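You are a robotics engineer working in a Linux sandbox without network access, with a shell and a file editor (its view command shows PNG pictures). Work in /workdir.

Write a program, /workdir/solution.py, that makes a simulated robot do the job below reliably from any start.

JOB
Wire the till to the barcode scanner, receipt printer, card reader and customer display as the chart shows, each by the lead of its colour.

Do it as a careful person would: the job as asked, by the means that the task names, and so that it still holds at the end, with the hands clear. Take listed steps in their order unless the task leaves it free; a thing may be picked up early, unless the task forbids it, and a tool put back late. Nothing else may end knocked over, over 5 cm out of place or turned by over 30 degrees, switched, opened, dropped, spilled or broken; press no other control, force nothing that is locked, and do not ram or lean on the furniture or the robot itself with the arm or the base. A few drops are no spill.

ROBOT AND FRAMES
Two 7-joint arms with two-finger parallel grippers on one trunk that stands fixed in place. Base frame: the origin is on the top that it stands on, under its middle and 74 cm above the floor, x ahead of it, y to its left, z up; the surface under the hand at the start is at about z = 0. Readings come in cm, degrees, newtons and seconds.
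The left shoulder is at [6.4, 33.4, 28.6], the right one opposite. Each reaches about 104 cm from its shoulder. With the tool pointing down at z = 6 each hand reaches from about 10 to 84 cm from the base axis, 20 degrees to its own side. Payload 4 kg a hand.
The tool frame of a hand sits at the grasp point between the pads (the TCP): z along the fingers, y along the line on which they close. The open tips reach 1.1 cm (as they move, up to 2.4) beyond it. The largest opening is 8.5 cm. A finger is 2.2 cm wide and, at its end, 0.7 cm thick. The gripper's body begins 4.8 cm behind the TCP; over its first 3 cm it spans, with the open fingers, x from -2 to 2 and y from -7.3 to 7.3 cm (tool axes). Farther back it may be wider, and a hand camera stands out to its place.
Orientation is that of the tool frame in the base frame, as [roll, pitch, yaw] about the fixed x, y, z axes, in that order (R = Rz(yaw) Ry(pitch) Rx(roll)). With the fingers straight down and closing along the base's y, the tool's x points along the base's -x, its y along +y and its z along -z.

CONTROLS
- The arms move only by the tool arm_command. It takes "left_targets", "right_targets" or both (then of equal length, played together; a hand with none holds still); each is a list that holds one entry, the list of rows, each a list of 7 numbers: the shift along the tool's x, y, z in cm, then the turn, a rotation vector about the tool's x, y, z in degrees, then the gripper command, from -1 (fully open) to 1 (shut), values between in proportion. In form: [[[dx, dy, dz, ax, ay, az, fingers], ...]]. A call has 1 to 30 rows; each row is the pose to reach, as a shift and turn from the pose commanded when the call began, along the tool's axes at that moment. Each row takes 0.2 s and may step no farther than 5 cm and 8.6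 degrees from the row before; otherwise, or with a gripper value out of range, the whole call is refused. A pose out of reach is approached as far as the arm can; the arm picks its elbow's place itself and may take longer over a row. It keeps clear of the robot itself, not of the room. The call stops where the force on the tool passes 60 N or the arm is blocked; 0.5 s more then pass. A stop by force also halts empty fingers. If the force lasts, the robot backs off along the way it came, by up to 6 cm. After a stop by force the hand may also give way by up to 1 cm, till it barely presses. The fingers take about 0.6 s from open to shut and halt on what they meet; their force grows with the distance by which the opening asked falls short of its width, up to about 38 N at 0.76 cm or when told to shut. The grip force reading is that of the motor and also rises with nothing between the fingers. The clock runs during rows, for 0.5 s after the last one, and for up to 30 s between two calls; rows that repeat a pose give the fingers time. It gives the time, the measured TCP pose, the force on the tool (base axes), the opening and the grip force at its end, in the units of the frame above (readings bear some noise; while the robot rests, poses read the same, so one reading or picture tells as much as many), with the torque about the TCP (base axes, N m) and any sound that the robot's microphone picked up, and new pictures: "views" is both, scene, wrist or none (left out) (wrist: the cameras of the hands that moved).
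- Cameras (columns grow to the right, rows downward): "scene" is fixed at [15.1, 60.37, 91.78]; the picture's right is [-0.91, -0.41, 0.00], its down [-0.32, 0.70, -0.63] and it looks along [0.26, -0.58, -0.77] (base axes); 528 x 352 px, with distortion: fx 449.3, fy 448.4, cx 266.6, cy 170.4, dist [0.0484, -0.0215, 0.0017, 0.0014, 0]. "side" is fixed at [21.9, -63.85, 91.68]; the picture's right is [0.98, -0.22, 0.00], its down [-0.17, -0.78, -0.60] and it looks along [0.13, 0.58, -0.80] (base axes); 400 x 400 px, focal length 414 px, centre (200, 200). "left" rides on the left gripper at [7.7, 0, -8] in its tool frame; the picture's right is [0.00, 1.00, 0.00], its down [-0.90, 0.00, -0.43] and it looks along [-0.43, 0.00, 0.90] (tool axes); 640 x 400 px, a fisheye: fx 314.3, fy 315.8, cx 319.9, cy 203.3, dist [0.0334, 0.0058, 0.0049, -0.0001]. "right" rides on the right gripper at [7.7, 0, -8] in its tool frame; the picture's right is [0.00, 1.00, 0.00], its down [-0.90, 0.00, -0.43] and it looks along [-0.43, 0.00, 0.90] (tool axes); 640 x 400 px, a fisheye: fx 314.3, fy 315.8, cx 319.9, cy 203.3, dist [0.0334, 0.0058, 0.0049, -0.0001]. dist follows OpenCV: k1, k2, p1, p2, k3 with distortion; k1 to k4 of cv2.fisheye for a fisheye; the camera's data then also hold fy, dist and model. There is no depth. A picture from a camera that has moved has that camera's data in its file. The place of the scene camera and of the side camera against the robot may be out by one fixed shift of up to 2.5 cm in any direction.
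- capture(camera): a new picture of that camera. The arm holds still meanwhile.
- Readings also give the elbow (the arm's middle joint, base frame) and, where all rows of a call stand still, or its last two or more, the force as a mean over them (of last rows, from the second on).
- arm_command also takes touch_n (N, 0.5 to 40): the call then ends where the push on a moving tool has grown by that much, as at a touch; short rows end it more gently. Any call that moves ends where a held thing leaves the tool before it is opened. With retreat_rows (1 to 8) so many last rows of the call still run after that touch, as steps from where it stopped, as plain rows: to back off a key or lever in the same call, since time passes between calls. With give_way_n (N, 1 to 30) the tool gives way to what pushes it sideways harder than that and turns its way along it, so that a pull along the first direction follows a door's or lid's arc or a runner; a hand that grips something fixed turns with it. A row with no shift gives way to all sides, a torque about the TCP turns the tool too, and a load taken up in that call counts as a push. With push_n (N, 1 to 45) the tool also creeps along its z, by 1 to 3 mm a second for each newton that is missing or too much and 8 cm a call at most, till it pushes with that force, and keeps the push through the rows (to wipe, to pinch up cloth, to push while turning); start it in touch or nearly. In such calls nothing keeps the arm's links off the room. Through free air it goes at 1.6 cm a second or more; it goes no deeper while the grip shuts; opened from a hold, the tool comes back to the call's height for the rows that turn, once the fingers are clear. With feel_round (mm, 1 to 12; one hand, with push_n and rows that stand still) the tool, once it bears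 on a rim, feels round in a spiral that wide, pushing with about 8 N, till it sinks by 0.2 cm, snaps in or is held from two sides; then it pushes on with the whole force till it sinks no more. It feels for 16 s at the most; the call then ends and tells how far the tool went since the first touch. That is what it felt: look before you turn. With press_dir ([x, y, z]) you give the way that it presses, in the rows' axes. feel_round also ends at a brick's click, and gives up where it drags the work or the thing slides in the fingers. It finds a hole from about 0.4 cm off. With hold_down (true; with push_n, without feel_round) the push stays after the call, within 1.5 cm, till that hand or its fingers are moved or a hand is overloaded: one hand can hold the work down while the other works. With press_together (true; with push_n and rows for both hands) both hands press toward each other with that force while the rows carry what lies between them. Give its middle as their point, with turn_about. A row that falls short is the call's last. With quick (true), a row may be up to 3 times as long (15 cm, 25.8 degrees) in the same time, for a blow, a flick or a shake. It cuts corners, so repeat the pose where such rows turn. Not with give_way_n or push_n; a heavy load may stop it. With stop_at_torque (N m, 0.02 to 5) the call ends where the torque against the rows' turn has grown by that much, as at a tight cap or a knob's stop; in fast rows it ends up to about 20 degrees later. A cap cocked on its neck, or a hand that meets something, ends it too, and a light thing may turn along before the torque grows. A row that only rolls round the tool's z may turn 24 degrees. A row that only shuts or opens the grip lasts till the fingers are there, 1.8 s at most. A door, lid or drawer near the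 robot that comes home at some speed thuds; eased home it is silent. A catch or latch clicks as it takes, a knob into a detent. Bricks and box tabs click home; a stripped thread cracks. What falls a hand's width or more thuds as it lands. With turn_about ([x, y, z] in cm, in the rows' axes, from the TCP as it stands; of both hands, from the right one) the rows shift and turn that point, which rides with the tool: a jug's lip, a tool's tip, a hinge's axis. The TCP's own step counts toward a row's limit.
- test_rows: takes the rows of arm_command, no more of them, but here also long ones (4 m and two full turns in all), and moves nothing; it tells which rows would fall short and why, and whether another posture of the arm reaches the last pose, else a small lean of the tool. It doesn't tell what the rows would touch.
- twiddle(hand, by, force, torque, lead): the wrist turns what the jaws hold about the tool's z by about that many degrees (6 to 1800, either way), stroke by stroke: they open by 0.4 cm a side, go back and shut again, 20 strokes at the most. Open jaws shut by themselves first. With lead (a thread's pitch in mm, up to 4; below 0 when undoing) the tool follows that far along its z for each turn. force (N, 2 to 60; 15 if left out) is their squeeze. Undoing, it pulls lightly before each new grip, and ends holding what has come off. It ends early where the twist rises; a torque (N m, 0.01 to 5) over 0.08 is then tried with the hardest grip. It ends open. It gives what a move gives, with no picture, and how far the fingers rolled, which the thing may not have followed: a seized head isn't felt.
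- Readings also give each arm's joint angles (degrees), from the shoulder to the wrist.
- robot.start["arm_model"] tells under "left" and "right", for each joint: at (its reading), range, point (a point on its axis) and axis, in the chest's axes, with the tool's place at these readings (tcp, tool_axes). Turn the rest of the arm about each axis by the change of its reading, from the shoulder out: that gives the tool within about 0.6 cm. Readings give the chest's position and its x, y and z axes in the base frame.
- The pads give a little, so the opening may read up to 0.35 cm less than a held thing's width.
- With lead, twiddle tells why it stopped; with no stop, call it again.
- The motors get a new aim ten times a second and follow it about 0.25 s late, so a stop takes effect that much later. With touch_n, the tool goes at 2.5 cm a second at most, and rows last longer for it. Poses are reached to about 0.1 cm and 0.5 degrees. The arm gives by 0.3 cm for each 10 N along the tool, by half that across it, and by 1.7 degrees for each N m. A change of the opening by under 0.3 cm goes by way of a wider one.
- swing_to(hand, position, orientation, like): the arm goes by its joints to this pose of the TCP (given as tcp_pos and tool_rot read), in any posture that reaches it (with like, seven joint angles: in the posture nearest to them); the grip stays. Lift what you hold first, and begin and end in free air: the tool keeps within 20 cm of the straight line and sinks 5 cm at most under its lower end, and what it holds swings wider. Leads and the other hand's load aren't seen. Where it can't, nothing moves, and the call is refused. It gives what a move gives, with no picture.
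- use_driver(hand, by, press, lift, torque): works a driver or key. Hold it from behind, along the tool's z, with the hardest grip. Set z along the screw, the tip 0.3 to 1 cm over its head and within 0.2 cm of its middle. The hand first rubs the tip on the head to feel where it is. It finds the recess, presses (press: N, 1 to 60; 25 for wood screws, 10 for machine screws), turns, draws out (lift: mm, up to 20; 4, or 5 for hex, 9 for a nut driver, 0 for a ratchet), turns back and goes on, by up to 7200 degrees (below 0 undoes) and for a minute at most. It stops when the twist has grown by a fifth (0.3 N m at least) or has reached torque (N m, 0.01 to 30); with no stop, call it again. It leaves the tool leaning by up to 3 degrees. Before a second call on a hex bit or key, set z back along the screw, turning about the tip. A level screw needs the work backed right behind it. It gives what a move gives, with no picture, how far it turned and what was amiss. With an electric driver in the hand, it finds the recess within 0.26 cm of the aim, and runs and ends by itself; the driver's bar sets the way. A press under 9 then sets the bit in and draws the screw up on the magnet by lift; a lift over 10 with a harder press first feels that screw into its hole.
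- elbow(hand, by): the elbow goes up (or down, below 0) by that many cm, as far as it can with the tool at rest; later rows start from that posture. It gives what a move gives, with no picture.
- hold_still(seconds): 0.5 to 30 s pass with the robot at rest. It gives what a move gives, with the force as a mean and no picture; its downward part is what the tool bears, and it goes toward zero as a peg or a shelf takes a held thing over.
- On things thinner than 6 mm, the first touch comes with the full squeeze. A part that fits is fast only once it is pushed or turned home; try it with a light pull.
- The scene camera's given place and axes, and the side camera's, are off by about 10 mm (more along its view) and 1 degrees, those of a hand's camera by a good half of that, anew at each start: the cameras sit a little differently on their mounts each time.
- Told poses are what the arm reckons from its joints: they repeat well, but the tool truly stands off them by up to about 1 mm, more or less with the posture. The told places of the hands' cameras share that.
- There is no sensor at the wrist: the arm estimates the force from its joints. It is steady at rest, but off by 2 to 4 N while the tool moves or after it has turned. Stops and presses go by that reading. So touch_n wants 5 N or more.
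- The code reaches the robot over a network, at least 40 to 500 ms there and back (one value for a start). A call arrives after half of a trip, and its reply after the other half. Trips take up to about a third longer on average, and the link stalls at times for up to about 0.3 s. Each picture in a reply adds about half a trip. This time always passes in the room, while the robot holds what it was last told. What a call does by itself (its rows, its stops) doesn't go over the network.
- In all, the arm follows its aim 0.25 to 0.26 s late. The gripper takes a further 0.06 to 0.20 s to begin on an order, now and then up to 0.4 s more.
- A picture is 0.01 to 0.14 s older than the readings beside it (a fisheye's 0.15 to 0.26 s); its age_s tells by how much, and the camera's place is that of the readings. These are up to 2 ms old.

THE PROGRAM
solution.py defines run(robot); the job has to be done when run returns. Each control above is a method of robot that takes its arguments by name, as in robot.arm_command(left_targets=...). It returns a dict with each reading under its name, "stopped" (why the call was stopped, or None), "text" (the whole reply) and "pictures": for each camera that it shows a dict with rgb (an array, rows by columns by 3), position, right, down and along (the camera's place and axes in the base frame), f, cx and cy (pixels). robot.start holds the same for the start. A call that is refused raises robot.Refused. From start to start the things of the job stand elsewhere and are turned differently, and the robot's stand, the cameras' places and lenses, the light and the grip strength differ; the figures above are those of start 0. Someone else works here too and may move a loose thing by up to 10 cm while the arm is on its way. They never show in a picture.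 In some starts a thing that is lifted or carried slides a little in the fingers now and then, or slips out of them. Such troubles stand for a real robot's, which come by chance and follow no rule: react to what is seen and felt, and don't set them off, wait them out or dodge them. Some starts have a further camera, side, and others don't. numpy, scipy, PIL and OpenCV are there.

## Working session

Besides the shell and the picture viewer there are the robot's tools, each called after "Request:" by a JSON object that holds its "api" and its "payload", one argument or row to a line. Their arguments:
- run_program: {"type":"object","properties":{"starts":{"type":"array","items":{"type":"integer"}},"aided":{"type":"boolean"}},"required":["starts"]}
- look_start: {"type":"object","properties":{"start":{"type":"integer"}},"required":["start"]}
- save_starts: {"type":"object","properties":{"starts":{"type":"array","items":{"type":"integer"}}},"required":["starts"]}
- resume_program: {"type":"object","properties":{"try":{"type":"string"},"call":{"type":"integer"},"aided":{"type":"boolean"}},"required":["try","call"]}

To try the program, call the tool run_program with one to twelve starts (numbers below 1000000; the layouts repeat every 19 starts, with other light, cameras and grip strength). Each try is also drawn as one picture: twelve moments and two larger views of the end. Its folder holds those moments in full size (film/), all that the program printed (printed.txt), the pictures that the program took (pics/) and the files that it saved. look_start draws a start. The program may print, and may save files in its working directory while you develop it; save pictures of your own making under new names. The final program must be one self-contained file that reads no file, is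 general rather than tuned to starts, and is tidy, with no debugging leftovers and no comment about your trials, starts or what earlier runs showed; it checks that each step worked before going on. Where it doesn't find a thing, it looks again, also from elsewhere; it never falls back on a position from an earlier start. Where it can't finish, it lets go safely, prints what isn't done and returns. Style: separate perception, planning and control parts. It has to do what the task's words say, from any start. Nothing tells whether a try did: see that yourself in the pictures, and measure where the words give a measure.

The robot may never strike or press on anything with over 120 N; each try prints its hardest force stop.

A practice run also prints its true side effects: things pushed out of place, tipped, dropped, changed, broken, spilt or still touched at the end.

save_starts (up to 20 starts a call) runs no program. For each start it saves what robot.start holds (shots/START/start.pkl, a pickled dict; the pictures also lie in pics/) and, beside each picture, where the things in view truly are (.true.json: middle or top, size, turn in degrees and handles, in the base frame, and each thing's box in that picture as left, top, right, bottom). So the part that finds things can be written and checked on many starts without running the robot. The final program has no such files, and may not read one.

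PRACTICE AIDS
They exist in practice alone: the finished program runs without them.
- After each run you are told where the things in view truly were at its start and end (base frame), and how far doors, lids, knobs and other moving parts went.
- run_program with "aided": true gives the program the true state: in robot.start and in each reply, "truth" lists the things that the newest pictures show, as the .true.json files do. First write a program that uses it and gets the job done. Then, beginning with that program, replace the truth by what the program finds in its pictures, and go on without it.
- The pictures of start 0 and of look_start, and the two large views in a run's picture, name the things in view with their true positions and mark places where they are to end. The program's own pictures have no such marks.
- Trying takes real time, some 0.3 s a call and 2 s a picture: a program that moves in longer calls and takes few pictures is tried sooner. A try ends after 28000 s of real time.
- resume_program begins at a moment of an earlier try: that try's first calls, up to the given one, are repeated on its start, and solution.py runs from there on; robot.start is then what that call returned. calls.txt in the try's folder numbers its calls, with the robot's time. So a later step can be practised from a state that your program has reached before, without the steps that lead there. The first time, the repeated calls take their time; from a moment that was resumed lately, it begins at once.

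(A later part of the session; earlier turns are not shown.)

```bash
cd /workdir; ls; wc -l src/*.py; cat dev/build.sh; cat src/a_head.py src/b_view.py
```

```text
dev
mont.py
pics
runs
shots
solution.py
src
start0
truth.py
  127 src/a_head.py
  219 src/b_view.py
  218 src/c_sockets.py
  184 src/d_plugs.py
  118 src/e_bench.py
  116 src/f_kinematics.py
  203 src/g_grasps.py
  130 src/h_arms.py
  275 src/i_job.py
   31 src/z_debug.py
 1621 total
#!/bin/bash
cd /workdir; cat src/[a-y]_*.py > dev/sol.py
if [ "$1" = final ]; then cp dev/sol.py solution.py; else cat dev/sol.py src/z_debug.py > solution.py; fi
python -c "import ast;ast.parse(open('solution.py').read())"
"""Wire a till to its four devices with the coloured leads that lie in front of them.

Lengths are in cm, angles in degrees, forces in N. A heading is a direction on the desk,
counted from the base's x toward its y.
"""
from collections import Counter
from dataclasses import dataclass, field, replace
from functools import cache, cached_property, reduce
from itertools import permutations, product

import cv2
import numpy as np
from scipy import ndimage
from scipy.optimize import least_squares
from scipy.spatial.transform import Rotation
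from scipy.special import ndtr

HANDS = ("left", "right")
TILL, DEVICE = "till", "device"     # the two ends of a lead
UP = np.array([0.0, 0.0, 1.0])


# ======================================================================================
# Geometry and the parts' dimensions
# ======================================================================================

@dataclass(frozen=True)
class Shape:
    """A type of plug and its hole. The plug's origin is the middle of its body, x toward the tip."""
    length: float
    width: float
    height: float
    tip: float
    hole: tuple
    round: bool = False


FLAT = Shape(2.6, 1.7, 1.1, 1.0, (1.33, 0.58))
BLOCK = Shape(2.8, 1.6, 1.4, 1.2, (1.32, 0.92))
BARREL = Shape(2.8, 1.2, 1.2, 0.9, (0.68, 0.68), round=True)
SHAPES = {"red": FLAT, "yellow": FLAT, "blue": BLOCK, "green": BARREL}
COLOURS = tuple(SHAPES)
BOOT = (1.1, 0.42, 0.26)        # strain relief: length, radius at the body and at the cable
CABLE_RADIUS = 0.2
SOCKET_HEIGHT = 2.8
PLATE = (3.22, 2.49)
STRIPE = (3.4, 0.62, -1.78)     # a device's colour stripe: width, height, middle under the hole
FRONT_HEIGHT, DEPTH = 6.1, 14.0
# What stands round a socket: its width, and the setback and height of its tall part.
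TILL_OUTLINE = (7.8, 6.5, 19.5)
DEVICE_OUTLINES = {"red": (8.5, 3.0, 13.2), "yellow": (12.5, 2.5, 9.5),
                   "blue": (9.5, 1.5, 8.1), "green": (10.5, 3.0, 14.6)}
PAD_HALF = 1.1


def wrap(angle):
    return (np.asarray(angle, float) + 180.0) % 360.0 - 180.0


def ahead(heading):
    return np.array([np.cos(np.radians(heading)), np.sin(np.radians(heading)), 0.0])


def leftward(heading):
    return ahead(heading + 90.0)


def turn(rotvec):
    return Rotation.from_rotvec(rotvec, degrees=True).as_matrix()


def grid(*axes):
    return np.stack(np.meshgrid(*axes, indexing="ij"), -1).reshape(-1, len(axes))


@dataclass(frozen=True)
class Pose:
    """A frame: its origin p and its axes as the columns of R."""
    p: np.ndarray
    R: np.ndarray

    def __matmul__(self, other):
        return Pose(self.p + self.R @ other.p, self.R @ other.R)

    def inverse(self):
        return Pose(-self.R.T @ self.p, self.R.T)

    def carry(self, points):
        return np.asarray(points) @ self.R.T + self.p

    def local(self, points):
        return (np.asarray(points) - self.p) @ self.R

    def shifted(self, by):
        return Pose(self.p + by, self.R)

    def nudged(self, step):
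        """Moved by a shift and a rotation vector, both in the frame's own axes."""
        return self @ Pose(np.asarray(step[:3], float), turn(step[3:]))

    def step_to(self, other):
        d = self.inverse() @ other
        return np.r_[d.p, Rotation.from_matrix(d.R).as_rotvec(degrees=True)]

    @property
    def heading(self):
        return float(np.degrees(np.arctan2(self.R[1, 0], self.R[0, 0])))


def level_pose(p, heading):
    return Pose(np.asarray(p, float), turn([0.0, 0.0, heading]))


def tool_pose(p, heading, lean=0.0):
    """Fingers down (leant forward by lean), with the camera behind them looking along heading."""
    return Pose(np.asarray(p, float), turn([0.0, 0.0, heading]) @ turn([0.0, 180.0 - lean, 0.0]))


def tool_heading(pose):
    return float(wrap(pose.heading + 180.0))


def finger_reach(opening):
    """How far the finger tips stand beyond the TCP; they swing on links."""
    link = 5.715
    return 2.35 - link + np.sqrt(link ** 2 - (opening / 2 - 0.6) ** 2)


# ======================================================================================
# Perception: pictures
# ======================================================================================

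def remap(image, uv):
    """The image's values at any array of pixel places; zero outside."""
    flat = np.asarray(uv, np.float32).reshape(-1, 2)
    rows = -(-len(flat) // 4096)
    padded = np.zeros((rows * 4096, 2), np.float32)
    padded[:len(flat)] = flat
    out = cv2.remap(image, padded.reshape(rows, 4096, 2), None, cv2.INTER_LINEAR)
    return out.reshape(-1, *image.shape[2:])[:len(flat)].reshape(*uv.shape[:-1], *image.shape[2:])


def blur(image, sigma):
    return cv2.GaussianBlur(np.asarray(image, np.float32), (0, 0), sigma)


class Lens:
    """A hand camera's fisheye."""

    def __init__(self, picture):
        self.f = np.array([picture["f"], picture.get("fy", picture["f"])], float)
        self.c = np.array([picture["cx"], picture["cy"]], float)
        self.k = np.r_[np.asarray(picture.get("dist", np.zeros(4)), float)[3::-1], 1.0]

    def project(self, points):
        r = np.hypot(points[..., 0], points[..., 1]) + 1e-9
        angle = np.arctan2(r, points[..., 2])
        return points[..., :2] * (angle * np.polyval(self.k, angle ** 2) / r)[..., None] * self.f + self.c

    def rays(self, uv):
        xy = (np.asarray(uv, float) - self.c) / self.f
        r = np.linalg.norm(xy, axis=-1) + 1e-9
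        angle = r
        for _ in range(6):
            angle = r / np.polyval(self.k, angle ** 2)
        return np.concatenate([xy * (np.sin(angle) / r)[..., None], np.cos(angle)[..., None]], -1)


def told_camera(picture):
    axes = np.column_stack([picture["right"], picture["down"], picture["along"]])
    return Pose(np.asarray(picture["position"], float), Rotation.from_matrix(axes).as_matrix())


def log_chroma(rgb):
    logs = np.log(blur(rgb, 0.7) + 8.0)
    return logs[..., [0, 2]] - logs[..., 1:2]


def desk_chroma(pictures):
    """The chroma of the brown desk, against which all colours are judged."""
    c = np.concatenate([log_chroma(p["rgb"])[::3, ::3].reshape(-1, 2) for p in pictures])
    brown = c[(c[:, 0] > 0.05) & (c[:, 1] < -0.08) & (c[:, 0] - c[:, 1] > 0.22) & (c[:, 1] > -0.65)]
    middle = np.median(brown, axis=0)
    return np.median(brown[np.linalg.norm(brown - middle, axis=1) < 0.12], axis=0)


def colourfulness(chroma):
    """For each lead colour: about 1 on that colour, 0 on the desk, on greys and on other colours."""
    u, v = chroma[..., 0], chroma[..., 1]
    raw = {"red": (u - 0.08 - 0.6 * np.maximum(-v, 0.0) - np.maximum(v - 0.35, 0.0)) / 0.45,
           "yellow": (-v - 0.06 - np.maximum(np.abs(u) - 0.15, 0.0)) / 0.45,
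           "green": (-u - 0.12 - 1.1 * np.maximum(v + 0.05, 0.0)) / 0.55,
           "blue": np.minimum((v - 0.6 * u - 0.6) / 0.4, (-u - 0.1) / 0.2)}
    return {name: np.clip(value, 0.0, 1.5).astype(np.float32) for name, value in raw.items()}


@dataclass
class Camera:
    """What is known of one hand's camera: its told and its true place in the tool frame."""
    lens: Lens
    told: Pose
    true: Pose
    desk: np.ndarray


class View:
    """A hand camera's picture, with the camera's true place in the base frame."""

    def __init__(self, picture, camera, opening):
        self.rgb = np.asarray(picture["rgb"], np.float32)
        self.camera, self.opening = camera, opening
        self.tool = told_camera(picture) @ camera.told.inverse()
        self.pose = self.tool @ camera.true

    def project(self, points):
        return self.camera.lens.project(self.pose.local(points))

    def rays(self, uv):
        return self.camera.lens.rays(uv) @ self.pose.R.T

    def sample(self, image, points):
        return remap(image, self.project(points))

    def distance(self, point):
        return float(np.linalg.norm(point - self.pose.p))

    def sees(self, points):
        return self.sample(self.free, points) > 0.99

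    @cached_property
    def chroma(self):
        return log_chroma(self.rgb) - self.camera.desk.astype(np.float32)

    @cached_property
    def colour(self):
        return colourfulness(self.chroma)

    @cached_property
    def any_colour(self):
        return np.max(list(self.colour.values()), axis=0)

    @cached_property
    def near_colour(self):
        """Each colour's map widened over its blurred fringe."""
        return {name: cv2.dilate(image, np.ones((3, 3))) for name, image in self.colour.items()}

    @cached_property
    def things(self):
        """Over 0.5 where the picture shows anything but the desk: lead colours and greys."""
        desk = self.camera.desk.astype(np.float32)
        return np.maximum(self.any_colour, 0.75 * (self.chroma @ -desk) / (desk @ desk))

    @cached_property
    def light(self):
        return np.log(self.rgb.mean(axis=2) + 8.0)

    @cached_property
    def free(self):
        """1 where the picture shows the room, 0 where it shows the hand's own fingers."""
        mask = np.zeros(self.rgb.shape[:2], np.uint8)
        mask[2:-2, 2:-2] = 1
        half, tip = self.opening / 2, finger_reach(self.opening)
        boxes = [((-1.1, 1.1), (half, half + 0.8), (tip - 3.8, tip)),
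                 ((-0.8, 0.8), (half + 0.7, half + 1.5), (tip - 3.8, tip - 0.2)),
                 ((-1.4, 1.4), (half + 0.15, half + 3.5), (tip - 5.2, tip - 3.3)),
                 ((-2.0, 2.0), (min(half, 1.0) + 0.3, 7.3), (-8.0, tip - 5.6))]
        for (xs, ys, zs), side in product(boxes, (-1, 1)):
            corners = grid(np.linspace(*xs, 3), side * np.linspace(*ys, 5), np.linspace(*zs, 3))
            uv = self.camera.lens.project(self.camera.true.local(corners))
            cv2.fillConvexPoly(mask, cv2.convexHull(np.round(uv * 16).astype(np.int32)), 0, shift=4)
        return mask.astype(np.float32)


def find_edges(image, uv, normals, reach):
    """Along each normal, the offset of the strongest fall of the image, and its steepness."""
    steps = np.arange(-reach, reach + 0.01, 0.5)
    profile = remap(image, uv[:, None] + steps[None, :, None] * normals[:, None])
    fall = -ndimage.gaussian_filter1d(profile, 1.5, axis=1, order=1, mode="nearest") * 2.0
    best = np.argmax((fall * (1.0 - 0.4 * np.abs(steps) / reach))[:, 1:-1], axis=1) + 1
    a, b, c = (fall[np.arange(len(uv)), best + k] for k in (-1, 0, 1))
    between = np.clip(0.5 * (a - c) / np.minimum(a - 2 * b + c, -1e-9), -1.0, 1.0)
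    return steps[best] + 0.5 * between, b


# ======================================================================================
# Perception: where the hand cameras sit, from the edges of the open fingers
# ======================================================================================

# Edges of the open finger on the tool's +y side: from, to, and the way from light to dark.
FINGER_EDGES = (((-1.1, 4.335, -2.0), (-1.1, 4.335, 0.8), (0, 1, 0)),
                ((-0.6, 4.285, 1.08), (0.6, 4.28, 1.08), (0, 1, 0)),
                ((1.1, 4.31, 0.87), (1.1, 4.42, 0.87), (0, 0, -1)),
                ((1.1, 4.49, -2.3), (1.1, 4.49, 0.6), (0, -1, 0)),
                ((1.1, 5.02, -2.3), (1.1, 5.02, -1.1), (0, 1, 0)))


def finger_edge_points():
    """Points on both fingers' edges, with the edges' directions and their dark sides."""
    parts = []
    for (a, b, dark), side in product(FINGER_EDGES, (-1, 1)):
        a, b, dark = (np.array(v, float) * (1, side, 1) for v in (a, b, dark))
        count = max(6, int(8 * np.linalg.norm(b - a)))
        parts.append(np.stack(np.broadcast_arrays(np.linspace(a, b, count), b - a, dark)))
    return np.concatenate(parts, axis=1)


def calibrate_camera(shots):
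    """The Camera from (picture, tool pose) pairs taken with the fingers wide open; None if unsure."""
    pictures = [picture for picture, _ in shots]
    lens = Lens(pictures[0])
    mounts = [tool.inverse() @ told_camera(picture) for picture, tool in shots]
    told = Pose(np.mean([m.p for m in mounts], axis=0),
                Rotation.from_matrix([m.R for m in mounts]).mean().as_matrix())
    light = np.mean([np.log(p["rgb"].mean(axis=2) + 8.0) for p in pictures], axis=0).astype(np.float32)
    points, along, dark = finger_edge_points()

    def image_edges(step):
        mount = told.nudged(step)
        uv, uv_along, uv_dark = (lens.project(mount.local(points + 0.01 * d)) for d in (0.0, along, dark))
        normals = (uv_along - uv)[:, ::-1] * (1, -1)
        normals *= np.sign(np.sum(normals * (uv_dark - uv), axis=1))[:, None]
        return uv, normals / np.linalg.norm(normals, axis=1)[:, None]

    step = np.zeros(6)
    for span, pitch, sigma in ((2.2, 0.2, 2.5), (0.3, 0.06, 1.3)):
        shifts = step[:3] + grid(*[np.arange(-span, span + 0.01, pitch)] * 3)
        uv = lens.project(told.local(points[::2])[None] - shifts[:, None])
        normals = image_edges(step)[1][::2] * sigma
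        soft = blur(light, sigma)
        fall = remap(soft, uv - normals) - remap(soft, uv + normals)
        step[:3] = shifts[np.argmax(np.tanh(fall / 0.2).mean(axis=1))]
    spread = np.array([1.0, 1.0, 1.0, 0.25, 0.25, 0.25])
    for reach in (5.0, 3.0, 2.0):
        uv, normals = image_edges(step)
        offsets, steepness = find_edges(light, uv, normals, reach)
        found, weight = uv + offsets[:, None] * normals, np.clip(steepness / 0.06, 0.0, 1.0)

        def misses(s):
            return np.sum((lens.project(told.nudged(s).local(points)) - found) * normals, axis=1)

        step = least_squares(lambda s: np.r_[misses(s) * weight, 0.4 * s / spread], step,
                             loss="soft_l1", f_scale=0.4).x
    if np.mean((np.abs(misses(step)) < 0.8) & (weight > 0.5)) < 0.6:
        return None
    return Camera(lens, told, told.nudged(step), desk_chroma(pictures))
```

```bash
cd /workdir; cat src/c_sockets.py src/d_plugs.py
```

```text
# ======================================================================================
# Perception: sockets and their labels
# ======================================================================================

@dataclass(eq=False)
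class Socket:
    """A socket: the middle of its hole, and the heading along which a plug goes in."""
    p: np.ndarray
    heading: float
    shape: Shape
    stripe: str = None          # the colour under a device's socket; the till's have none
    error: float = np.inf       # how unsure the place is
    views: list = field(default_factory=list, repr=False)

    def face(self, u, v):
        """Points of the front, u to the right of the hole and v above it."""
        return self.p - np.asarray(u)[..., None] * leftward(self.heading) + np.asarray(v)[..., None] * UP


def face_hits(view, rays, p, heading):
    """Where rays meet the upright plane through p: to the right of p and above it."""
    normal = ahead(heading)
    hits = view.pose.p - p + rays * ((p - view.pose.p) @ normal / np.maximum(rays @ normal, 1e-3))[:, None]
    return -hits @ leftward(heading), hits[:, 2]


def face_pattern(shape, u, v, soft):
    """How much of each point is plate, hole and stripe, with the edges softened as in a picture."""
    def box(width, height, middle=0.0):
        return ((ndtr((u + width / 2) / soft[0]) - ndtr((u - width / 2) / soft[0]))
                * (ndtr((v - middle + height / 2) / soft[1]) - ndtr((v - middle - height / 2) / soft[1])))

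    if shape.round:
        r = np.hypot(u, v) + 1e-6
        hole = ndtr((shape.hole[0] / 2 - r) / (np.hypot(soft[0] * u, soft[1] * v) / r + 1e-6))
    else:
        hole = box(*shape.hole)
    return box(*PLATE), hole, box(*STRIPE)


class FacePatch:
    """The pixels of one view round a socket, to be explained by the socket's pattern."""

    def __init__(self, view, socket, us, vs, usable):
        uv = view.project(socket.face(*grid(np.linspace(*us, 5), np.linspace(*vs, 5)).T))
        size = np.array(view.rgb.shape[1::-1])
        low, high = np.clip(uv.min(0), 0, size).astype(int), np.clip(uv.max(0) + 1, 0, size).astype(int)
        pixels = grid(np.arange(low[0], high[0]), np.arange(low[1], high[1]))
        rays = view.rays(pixels)
        u, v = face_hits(view, rays, socket.p, socket.heading)
        inside = (u > us[0]) & (u < us[1]) & (v > vs[0]) & (v < vs[1])
        keep = inside & (usable[pixels[:, 1], pixels[:, 0]] > 0.99)
        self.view, self.rays, self.u, self.v = view, rays[keep], u[keep], v[keep]
        self.rgb = view.rgb[pixels[keep, 1], pixels[keep, 0]].astype(float)
        self.share = keep.sum() / max(inside.sum(), 1)
        per_cm = view.project(socket.face([0.1, 0.0], [0.0, 0.1])) - view.project(socket.p)
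        self.soft = 0.1 / np.linalg.norm(per_cm, axis=1)
        self.weight = np.ones(len(self.rays))

    def explain(self, p, heading, shape):
        """The best colours of body, plate, hole and stripe, and what they leave unexplained."""
        plate, hole, stripe = face_pattern(shape, *face_hits(self.view, self.rays, p, heading), self.soft)
        body, plate = 1.0 - plate - stripe, plate - hole
        basis = np.column_stack([body, plate, hole, stripe, body * self.u, body * self.v,
                                 plate * self.u, plate * self.v, plate * self.u ** 2 / 3])
        weighted = basis * self.weight[:, None]
        colours = np.linalg.solve(weighted.T @ basis + 1e-3 * np.eye(basis.shape[1]), weighted.T @ self.rgb)
        return colours[:4], self.rgb - basis @ colours

    def misfit(self, p, heading, shape):
        return self.explain(p, heading, shape)[1].mean(axis=1) * np.sqrt(self.weight)

    def reweigh(self, p, heading, shape):
        size = np.linalg.norm(self.explain(p, heading, shape)[1], axis=1)
        self.weight = 1.0 / (1.0 + (size / (3.5 * np.median(size) + 1.0)) ** 2)

    def contrast(self, p, heading, shape):
        """How much darker than the plate the hole is: as a ratio, and against the unexplained rest."""
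        colours, rest = self.explain(p, heading, shape)
        plate, hole = colours[1].mean(), colours[2].mean()
        near = (np.abs(self.u) < 1.9) & (np.abs(self.v) < 1.4)
        noise = np.sqrt(np.average(rest.mean(axis=1) ** 2, weights=self.weight * near + 1e-9))
        return hole / max(plate, 1.0), (plate - hole) / max(noise, 1.0)


def fit_face(patches, socket, spread, rounds=2):
    """The socket moved to fit the patches; spread says how far it may be off (x, y, z, heading)."""
    def placed(step):
        return socket.p + step[:3], socket.heading + step[3], socket.shape

    def misfit(step):
        return np.concatenate([patch.misfit(*placed(step)) / 12.0 for patch in patches] + [step / spread])

    step = np.zeros(4)
    for _ in range(rounds):
        for patch in patches:
            patch.reweigh(*placed(step))
        step = least_squares(misfit, step, x_scale=[0.1, 0.1, 0.1, 3.0], method="lm", max_nfev=40,
                             ftol=1e-3, xtol=1e-3).x
    return replace(socket, p=placed(step)[0], heading=float(placed(step)[1]))


def stripe_colour(view, colours):
    logs = np.log(np.maximum(colours[3], 0.0) + 8.0)
    strength = colourfulness(logs[[0, 2]] - logs[1] - view.camera.desk)
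    name = max(strength, key=strength.get)
    distinct = np.linalg.norm(colours[3] / colours[3].sum() - colours[0] / colours[0].sum()) > 0.08
    return name if strength[name] > 0.2 and distinct else None


def measure_socket(view, guess):
    """The socket near a guess, with its type and stripe; None if the view shows none there."""
    socket = guess
    for attempt in range(2):
        patch = FacePatch(view, socket, (-2.1, 2.1), (-2.4, 1.42), view.free)
        if patch.share < 0.7 or len(patch.rays) < 120:
            return None
        shape = min((FLAT, BLOCK, BARREL), key=lambda s: np.abs(patch.misfit(socket.p, socket.heading, s)).sum())
        socket = replace(socket, p=np.r_[socket.p[:2], SOCKET_HEIGHT], shape=shape)
        socket = fit_face([patch], socket, np.array([2.0, 2.0, 0.03, 30.0]))
        ratio, clarity = patch.contrast(socket.p, socket.heading, shape)
        if ratio > 0.72 or clarity < (4.5, 6.5)[attempt] or np.linalg.norm(socket.p - guess.p) > 1.2:
            return None
    colours = patch.explain(socket.p, socket.heading, shape)[0]
    stripe = stripe_colour(view, colours)
    if stripe is None and colours[0].mean() > 0.75 * colours[1].mean():
        return None
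    error = 0.3 * np.hypot(*patch.soft) / patch.share ** 2 * (1.0 + 10.0 / clarity)
    return replace(socket, stripe=stripe, error=error, views=[view])


def socket_guesses(view, count=24):
    """Dark spots on grey that look most like a socket when taken to be at the sockets' height."""
    pitch, span = 0.12, np.arange(-45.0, 45.0, 0.12)
    plane = np.dstack([*np.meshgrid(view.pose.p[0] + span, view.pose.p[1] + span, indexing="ij"),
                       np.full((len(span),) * 2, SOCKET_HEIGHT)])
    uv = view.project(plane)
    light = remap(view.light, uv)
    spot = blur(light, 0.6 / pitch) - blur(light, 0.2 / pitch)
    peaks = (spot == ndimage.maximum_filter(spot, 11)) & (spot > 0.05) & (remap(view.free, uv) > 0.99)
    spots = plane[peaks]
    grey = np.linalg.norm(view.sample(blur(view.chroma, 3.0), spots) + view.camera.desk, axis=1) < 0.3
    spots = spots[grey & (np.linalg.norm(spots - view.pose.p, axis=1) < 55.0)]
    if not len(spots):
        return []
    u, v = grid(np.arange(-2.0, 2.01, 0.25), np.arange(-2.25, 1.41, 0.2)).T
    bearing = np.degrees(np.arctan2(*(spots - view.pose.p)[:, 1::-1].T))
    best = [(-1.0, None)] * len(spots)
    for skew in np.arange(-63.0, 64.0, 9.0):
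        headings = np.radians(bearing + skew)
        right = np.column_stack([np.sin(headings), -np.cos(headings), np.zeros(len(spots))])
        rgb = view.sample(view.rgb, spots[:, None] + u[:, None] * right[:, None] + v[:, None] * UP)
        for shape in (FLAT, BLOCK, BARREL):
            plate, hole, stripe = face_pattern(shape, u, v, (0.13, 0.2))
            basis = np.column_stack([1.0 - plate - stripe, plate - hole, hole, stripe, u, v])
            colours = np.linalg.pinv(basis) @ rgb
            rest = (rgb - basis @ colours).mean(axis=2).std(axis=1)
            score = (colours[:, 1] - colours[:, 2]).mean(axis=1) / (rest + 2.0)
            best = [(s, Socket(p, b + skew, shape)) if s > old[0] else old
                    for s, p, b, old in zip(score, spots, bearing, best)]
    return [guess for score, guess in sorted(best, key=lambda b: -b[0])[:count] if score > 2.5]


def find_sockets(view):
    found = []
    for guess in socket_guesses(view):
        if all(np.linalg.norm(guess.p - s.p) > 3.5 for s in found):
            socket = measure_socket(view, guess)
            if socket is not None and socket.error < 0.3:
                found.append(socket)
    return found


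def measure_between_fingers(view, socket, held):
    """The socket's place from what shows of it above a held plug; None if its hole isn't there."""
    usable = view.free * (view.any_colour < 0.5)
    for part in plug_parts(held.shape):
        outline = cv2.convexHull(np.round(view.project(held.pose.carry(part * 1.04))).astype(np.int32))
        cv2.fillConvexPoly(usable, outline, 0.0)
    usable = cv2.erode(usable, np.ones((3, 3)))
    patch = FacePatch(view, socket, (-1.3, 1.3), (-0.9, 1.15), usable)
    if len(patch.rays) < 150:
        return None
    starts = (replace(socket, p=socket.p + x * ahead(socket.heading) + y * leftward(socket.heading))
              for x, y in grid(*[np.arange(-0.45, 0.46, 0.15)] * 2))
    start = min(starts, key=lambda s: np.sum(patch.misfit(s.p, s.heading, s.shape) ** 2))
    fitted = fit_face([patch], start, np.array([0.5, 0.5, 0.001, 0.01]))
    ratio, clarity = patch.contrast(fitted.p, fitted.heading, fitted.shape)
    return fitted if ratio < 0.75 and clarity > 4.0 else None


def label_of(socket):
    """The word over a socket as an upright little picture, light on dark, from the best view of it."""
    u, v = np.meshgrid(np.arange(-2.8, 2.81, 0.06), np.arange(2.8, 1.34, -0.06))
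    points = socket.face(u, v)

    def worth(view):
        per_cm = view.project(socket.face([0.1, 0.0], [2.0, 2.1])) - view.project(socket.face(0.0, 2.0))
        return abs(np.linalg.det(per_cm)) * view.sees(points).mean() ** 4

    view = max(socket.views, key=worth)
    word, seen = view.sample(view.light, points), view.sees(points)
    if not seen.any():
        return np.zeros(u.shape, np.float32)
    word = np.where(seen, word - np.median(word[seen]), 0.0)
    return ink(word * np.sign(np.sum(word[6:-6] ** 3)))


def ink(word):
    """A word's picture with the shading taken out, fit for comparing."""
    return blur(word, 1.2) - blur(word, 6.0)


def likeness(a, b):
    """How alike two words' pictures are, from -1 to 1, allowing for a small shift."""
    return float(cv2.matchTemplate(a, b[3:-3, 5:-5], cv2.TM_CCOEFF_NORMED).max())


# ======================================================================================
# Perception: plugs
# ======================================================================================

@dataclass(eq=False)
class Plug:
    """A plug: the pose of its body's middle, x toward the tip and z through a broad side."""
    colour: str
    pose: Pose
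    score: float = 0.0          # how well its outline fits the pictures, up to 1
    view: View = None           # the first of those pictures

    @property
    def shape(self):
        return SHAPES[self.colour]


def prism(xs, widths, heights, is_round):
    """The corners of a box or a cone between two stations of the x axis."""
    angles = np.linspace(0.0, 2 * np.pi, 12, endpoint=False)
    section = np.column_stack([np.cos(angles), np.sin(angles)]) * 1.02 if is_round else grid([-1, 1], [-1, 1])
    return np.concatenate([np.column_stack([np.full(len(section), x), section * (w / 2, h / 2)])
                           for x, w, h in zip(xs, widths, heights)])


@cache
def plug_parts(shape):
    """The corners of the body, the boot and the metal tip."""
    half, boot = shape.length / 2, (2 * BOOT[1], 2 * CABLE_RADIUS)
    body = prism((-half, half), [shape.width] * 2, [shape.height] * 2, shape.round)
    if not shape.round:
        body = np.concatenate([body - 0.09 * np.sign(body) * (1 - axis) for axis in np.eye(3)])
    return (body,
            prism((-half, -half - BOOT[0] - 0.5), boot, boot, True),
            prism((half, half + shape.tip), *[[size - 0.12] * 2 for size in shape.hole], shape.round))


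def outside(points, corners):
    """How far 2-D points lie outside the convex hull of the corners; negative inside."""
    hull = corners[cv2.convexHull(corners.astype(np.float32), returnPoints=False)[:, 0]]
    normals = (np.roll(hull, -1, axis=0) - hull)[:, ::-1] * (1, -1)
    normals /= np.linalg.norm(normals, axis=1)[:, None] + 1e-12
    return (points @ normals.T - np.sum(hull * normals, axis=1)).max(axis=1)


class PlugPatch:
    """The pixels of one view round a plug, to be explained by the plug's outline."""

    def __init__(self, view, plug, margin=0.7):
        self.view, self.shape = view, plug.shape
        self.distance = view.distance(plug.pose.p)
        axis = (plug.pose.p - view.pose.p) / self.distance
        across = np.cross(axis, view.pose.R[:, 1])
        across /= np.linalg.norm(across)
        self.axes = np.column_stack([across, np.cross(axis, across), axis])
        self.pixel = self.distance / view.camera.lens.f[0]
        stride = max(1, round(0.06 / self.pixel))
        span = np.arange(-4.5, 4.5, stride * self.pixel) / self.pixel
        pixels = np.round(view.project(plug.pose.p)) + np.round(grid(span, span))
        points = self.flatten(view.rays(pixels))
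        half = self.shape.length / 2
        zone = prism((-half - BOOT[0] + margin - 0.1, half + self.shape.tip - margin),
                     [self.shape.width] * 2, [self.shape.height] * 2, self.shape.round)
        near = outside(points, self.flatten(plug.pose.carry(zone) - view.pose.p)) < margin
        pixels, points = pixels[near], points[near]
        others = np.max([remap(view.colour[c], pixels) for c in COLOURS if c != plug.colour], axis=0)
        keep = (remap(view.free, pixels) > 0.99) & (others < 0.4)
        self.share = keep.mean()
        self.pixels, self.points = pixels[keep], points[keep]
        self.seen = np.minimum(remap(view.colour[plug.colour], self.pixels), 1.0) if keep.any() else np.zeros(0)

    def flatten(self, rays):
        d = rays @ self.axes
        return d[:, :2] / d[:, 2:] * self.distance

    def cover(self, pose, grow=0.0):
        """How much of each pixel the body, the boot and the tip fill."""
        body, boot, tip = (outside(self.points, self.flatten(pose.carry(part) - self.view.pose.p)) / self.pixel
                           for part in plug_parts(self.shape))
        body, boot, tip = ndtr((grow - body) / 1.2), ndtr((grow - boot) / 1.2), ndtr((-grow - tip) / 1.2)
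        if pose.local(self.view.pose.p)[0] > self.shape.length / 2:
            return body * (1.0 - tip), boot * (1.0 - body), tip
        return body, boot * (1.0 - body), tip * (1.0 - body)

    def misfit(self, pose, grow):
        body, boot, _ = self.cover(pose, grow)
        return body + boot - self.seen

    def score(self, pose, grow):
        """The worst of: the body is filled, the boot is filled, the rest is empty, the tip is grey."""
        body, boot, tip = self.cover(pose, grow)
        rest, filled = np.clip(1.0 - body - boot, 0.0, 1.0), np.minimum(self.seen / 0.6, 1.0)
        grey = np.linalg.norm(remap(self.view.chroma, self.pixels), axis=1) > 0.12

        def mean(values, weights):
            return (np.sum(values * weights ** 3) + 1.5) / (np.sum(weights ** 3) + 2.0)

        return float(min(mean(filled, body), 0.15 + mean(filled, boot), mean(1.0 - filled, rest),
                         0.4 + mean(grey * (1.0 - filled), tip)))


def fit_plug(views, plug, spread, rounds=2):
    """The plug moved to fit the views; spread is how far it may be off along and about its own axes."""
    spread = np.asarray(spread, float)
    loose, start = spread > 0, plug.pose

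    def placed(x):
        step = np.zeros(6)
        step[loose] = x[1:] * spread[loose]
        return start.nudged(step)

    x = np.zeros(1 + loose.sum())
    for _ in range(rounds):
        patches = [p for p in (PlugPatch(v, replace(plug, pose=placed(x))) for v in views) if p.share > 0.3]
        if not patches:
            return replace(plug, score=0.0)
        weights = [1.0 / (1.0 + (ndimage.uniform_filter1d(np.abs(p.misfit(placed(x), x[0])), 5) / 0.7) ** 4)
                   for p in patches]

        def misfit(x):
            return np.concatenate([p.misfit(placed(x), x[0]) * w for p, w in zip(patches, weights)]
                                  + [1.0 * x[1:], 2.0 * x[:1]])

        x = least_squares(misfit, x, method="lm", max_nfev=25 * len(x), ftol=1e-4, xtol=1e-4).x
    score = np.average([p.score(placed(x), x[0]) for p in patches], weights=[p.share ** 4 for p in patches])
    return Plug(plug.colour, placed(x), float(score), views[0])


ON_DESK = (1.0, 1.0, 0.0, 0.0, 0.0, 20.0)


def plug_guesses(view, colour):
    """Level poses on the desk for the patches of this colour that are too thick to be cable."""
    shape = SHAPES[colour]
    image = np.minimum(view.colour[colour], 1.0) * view.free
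    depth = blur(cv2.distanceTransform((image > 0.4).astype(np.uint8), cv2.DIST_L2, 5), 1.5)
    rows, columns = np.nonzero((depth == cv2.dilate(depth, np.ones((9, 9)))) & (depth > 1.8))
    rays = view.rays(np.column_stack([columns, rows]))
    reach = (shape.height / 2 - view.pose.p[2]) / np.minimum(rays[:, 2], -1e-3)
    radius = depth[rows, columns] * reach / view.camera.lens.f[0]
    side = shape.width / 2 + 0.55
    probes = np.array([(x, y * shape.width, 1.0) for x in (-0.9, 0.0, 0.9) for y in (-0.3, 0.0, 0.3)]
                      + [(x, 0.0, 1.5) for x in (-1.8, -2.2, -2.6)] + [(2.1, 0.0, -3.0)]
                      + [(x, y, -1.0) for x in (-1.0, 0.0, 1.0) for y in (-side, side)]
                      + [(-2.3, y, -1.5) for y in (-0.8, 0.8)])
    x, y, heading = grid(*[np.arange(-0.9, 1.0, 0.3)] * 2, np.radians(np.arange(0.0, 360.0, 10.0))).T[..., None]
    offsets = np.stack(np.broadcast_arrays(x + probes[:, 0] * np.cos(heading) - probes[:, 1] * np.sin(heading),
                                           y + probes[:, 0] * np.sin(heading) + probes[:, 1] * np.cos(heading),
                                           0.0), -1)
    soft, guesses = blur(image, 1.0), []
    for i in np.argsort(-radius):
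        spot = view.pose.p + reach[i] * rays[i]
        if 0.36 < radius[i] < 1.6 and reach[i] < 65.0 and all(np.linalg.norm(spot - g.pose.p) > 1.3 for g in guesses):
            merit = view.sample(soft, spot + offsets) @ probes[:, 2]
            first = np.argmax(merit)
            second = np.argmax(merit - 99.0 * (np.cos(heading[:, 0] - heading[first, 0]) > 0.0))
            for best in (first, second):
                if merit[best] > max(6.0, merit[first] - 3.5):
                    pose = level_pose(spot + (x[best, 0], y[best, 0], 0.0), np.degrees(heading[best, 0]))
                    guesses.append(Plug(colour, pose))
    return guesses


def find_plugs(view, colour):
    fits = (fit_plug([view], guess, ON_DESK) for guess in plug_guesses(view, colour))
    return [plug for plug in fits if plug.score > 0.62]


def trace_cable(view, plug, length=20.0, step=0.5):
    """Level frames along the cable from the plug's boot on, x pointing back toward the plug."""
    point = plug.pose.carry((-plug.shape.length / 2 - BOOT[0], 0.0, 0.0)) * (1, 1, 0)
    heading, frames = plug.pose.heading, []
    evidence = np.maximum(np.minimum(view.colour[plug.colour], 1.0), 0.4 * np.minimum(view.any_colour, 1.0))
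    bends, reaches = np.arange(-30.0, 31.0, 3.0), np.arange(0.3, 1.6, 0.2)
    for _ in range(int(length / step)):
        ways = np.array([ahead(heading + bend) for bend in bends])
        merit = view.sample(evidence, point + 0.3 * UP - reaches[:, None, None] * ways).mean(axis=0)
        best = np.argmax(ndimage.gaussian_filter1d(merit, 1.5) - 0.1 * (bends / 30.0) ** 2)
        if merit[best] < 0.35:
            break
        heading, point = heading + bends[best], point - step * ways[best]
        frames.append(level_pose(point, heading))
    return frames
```

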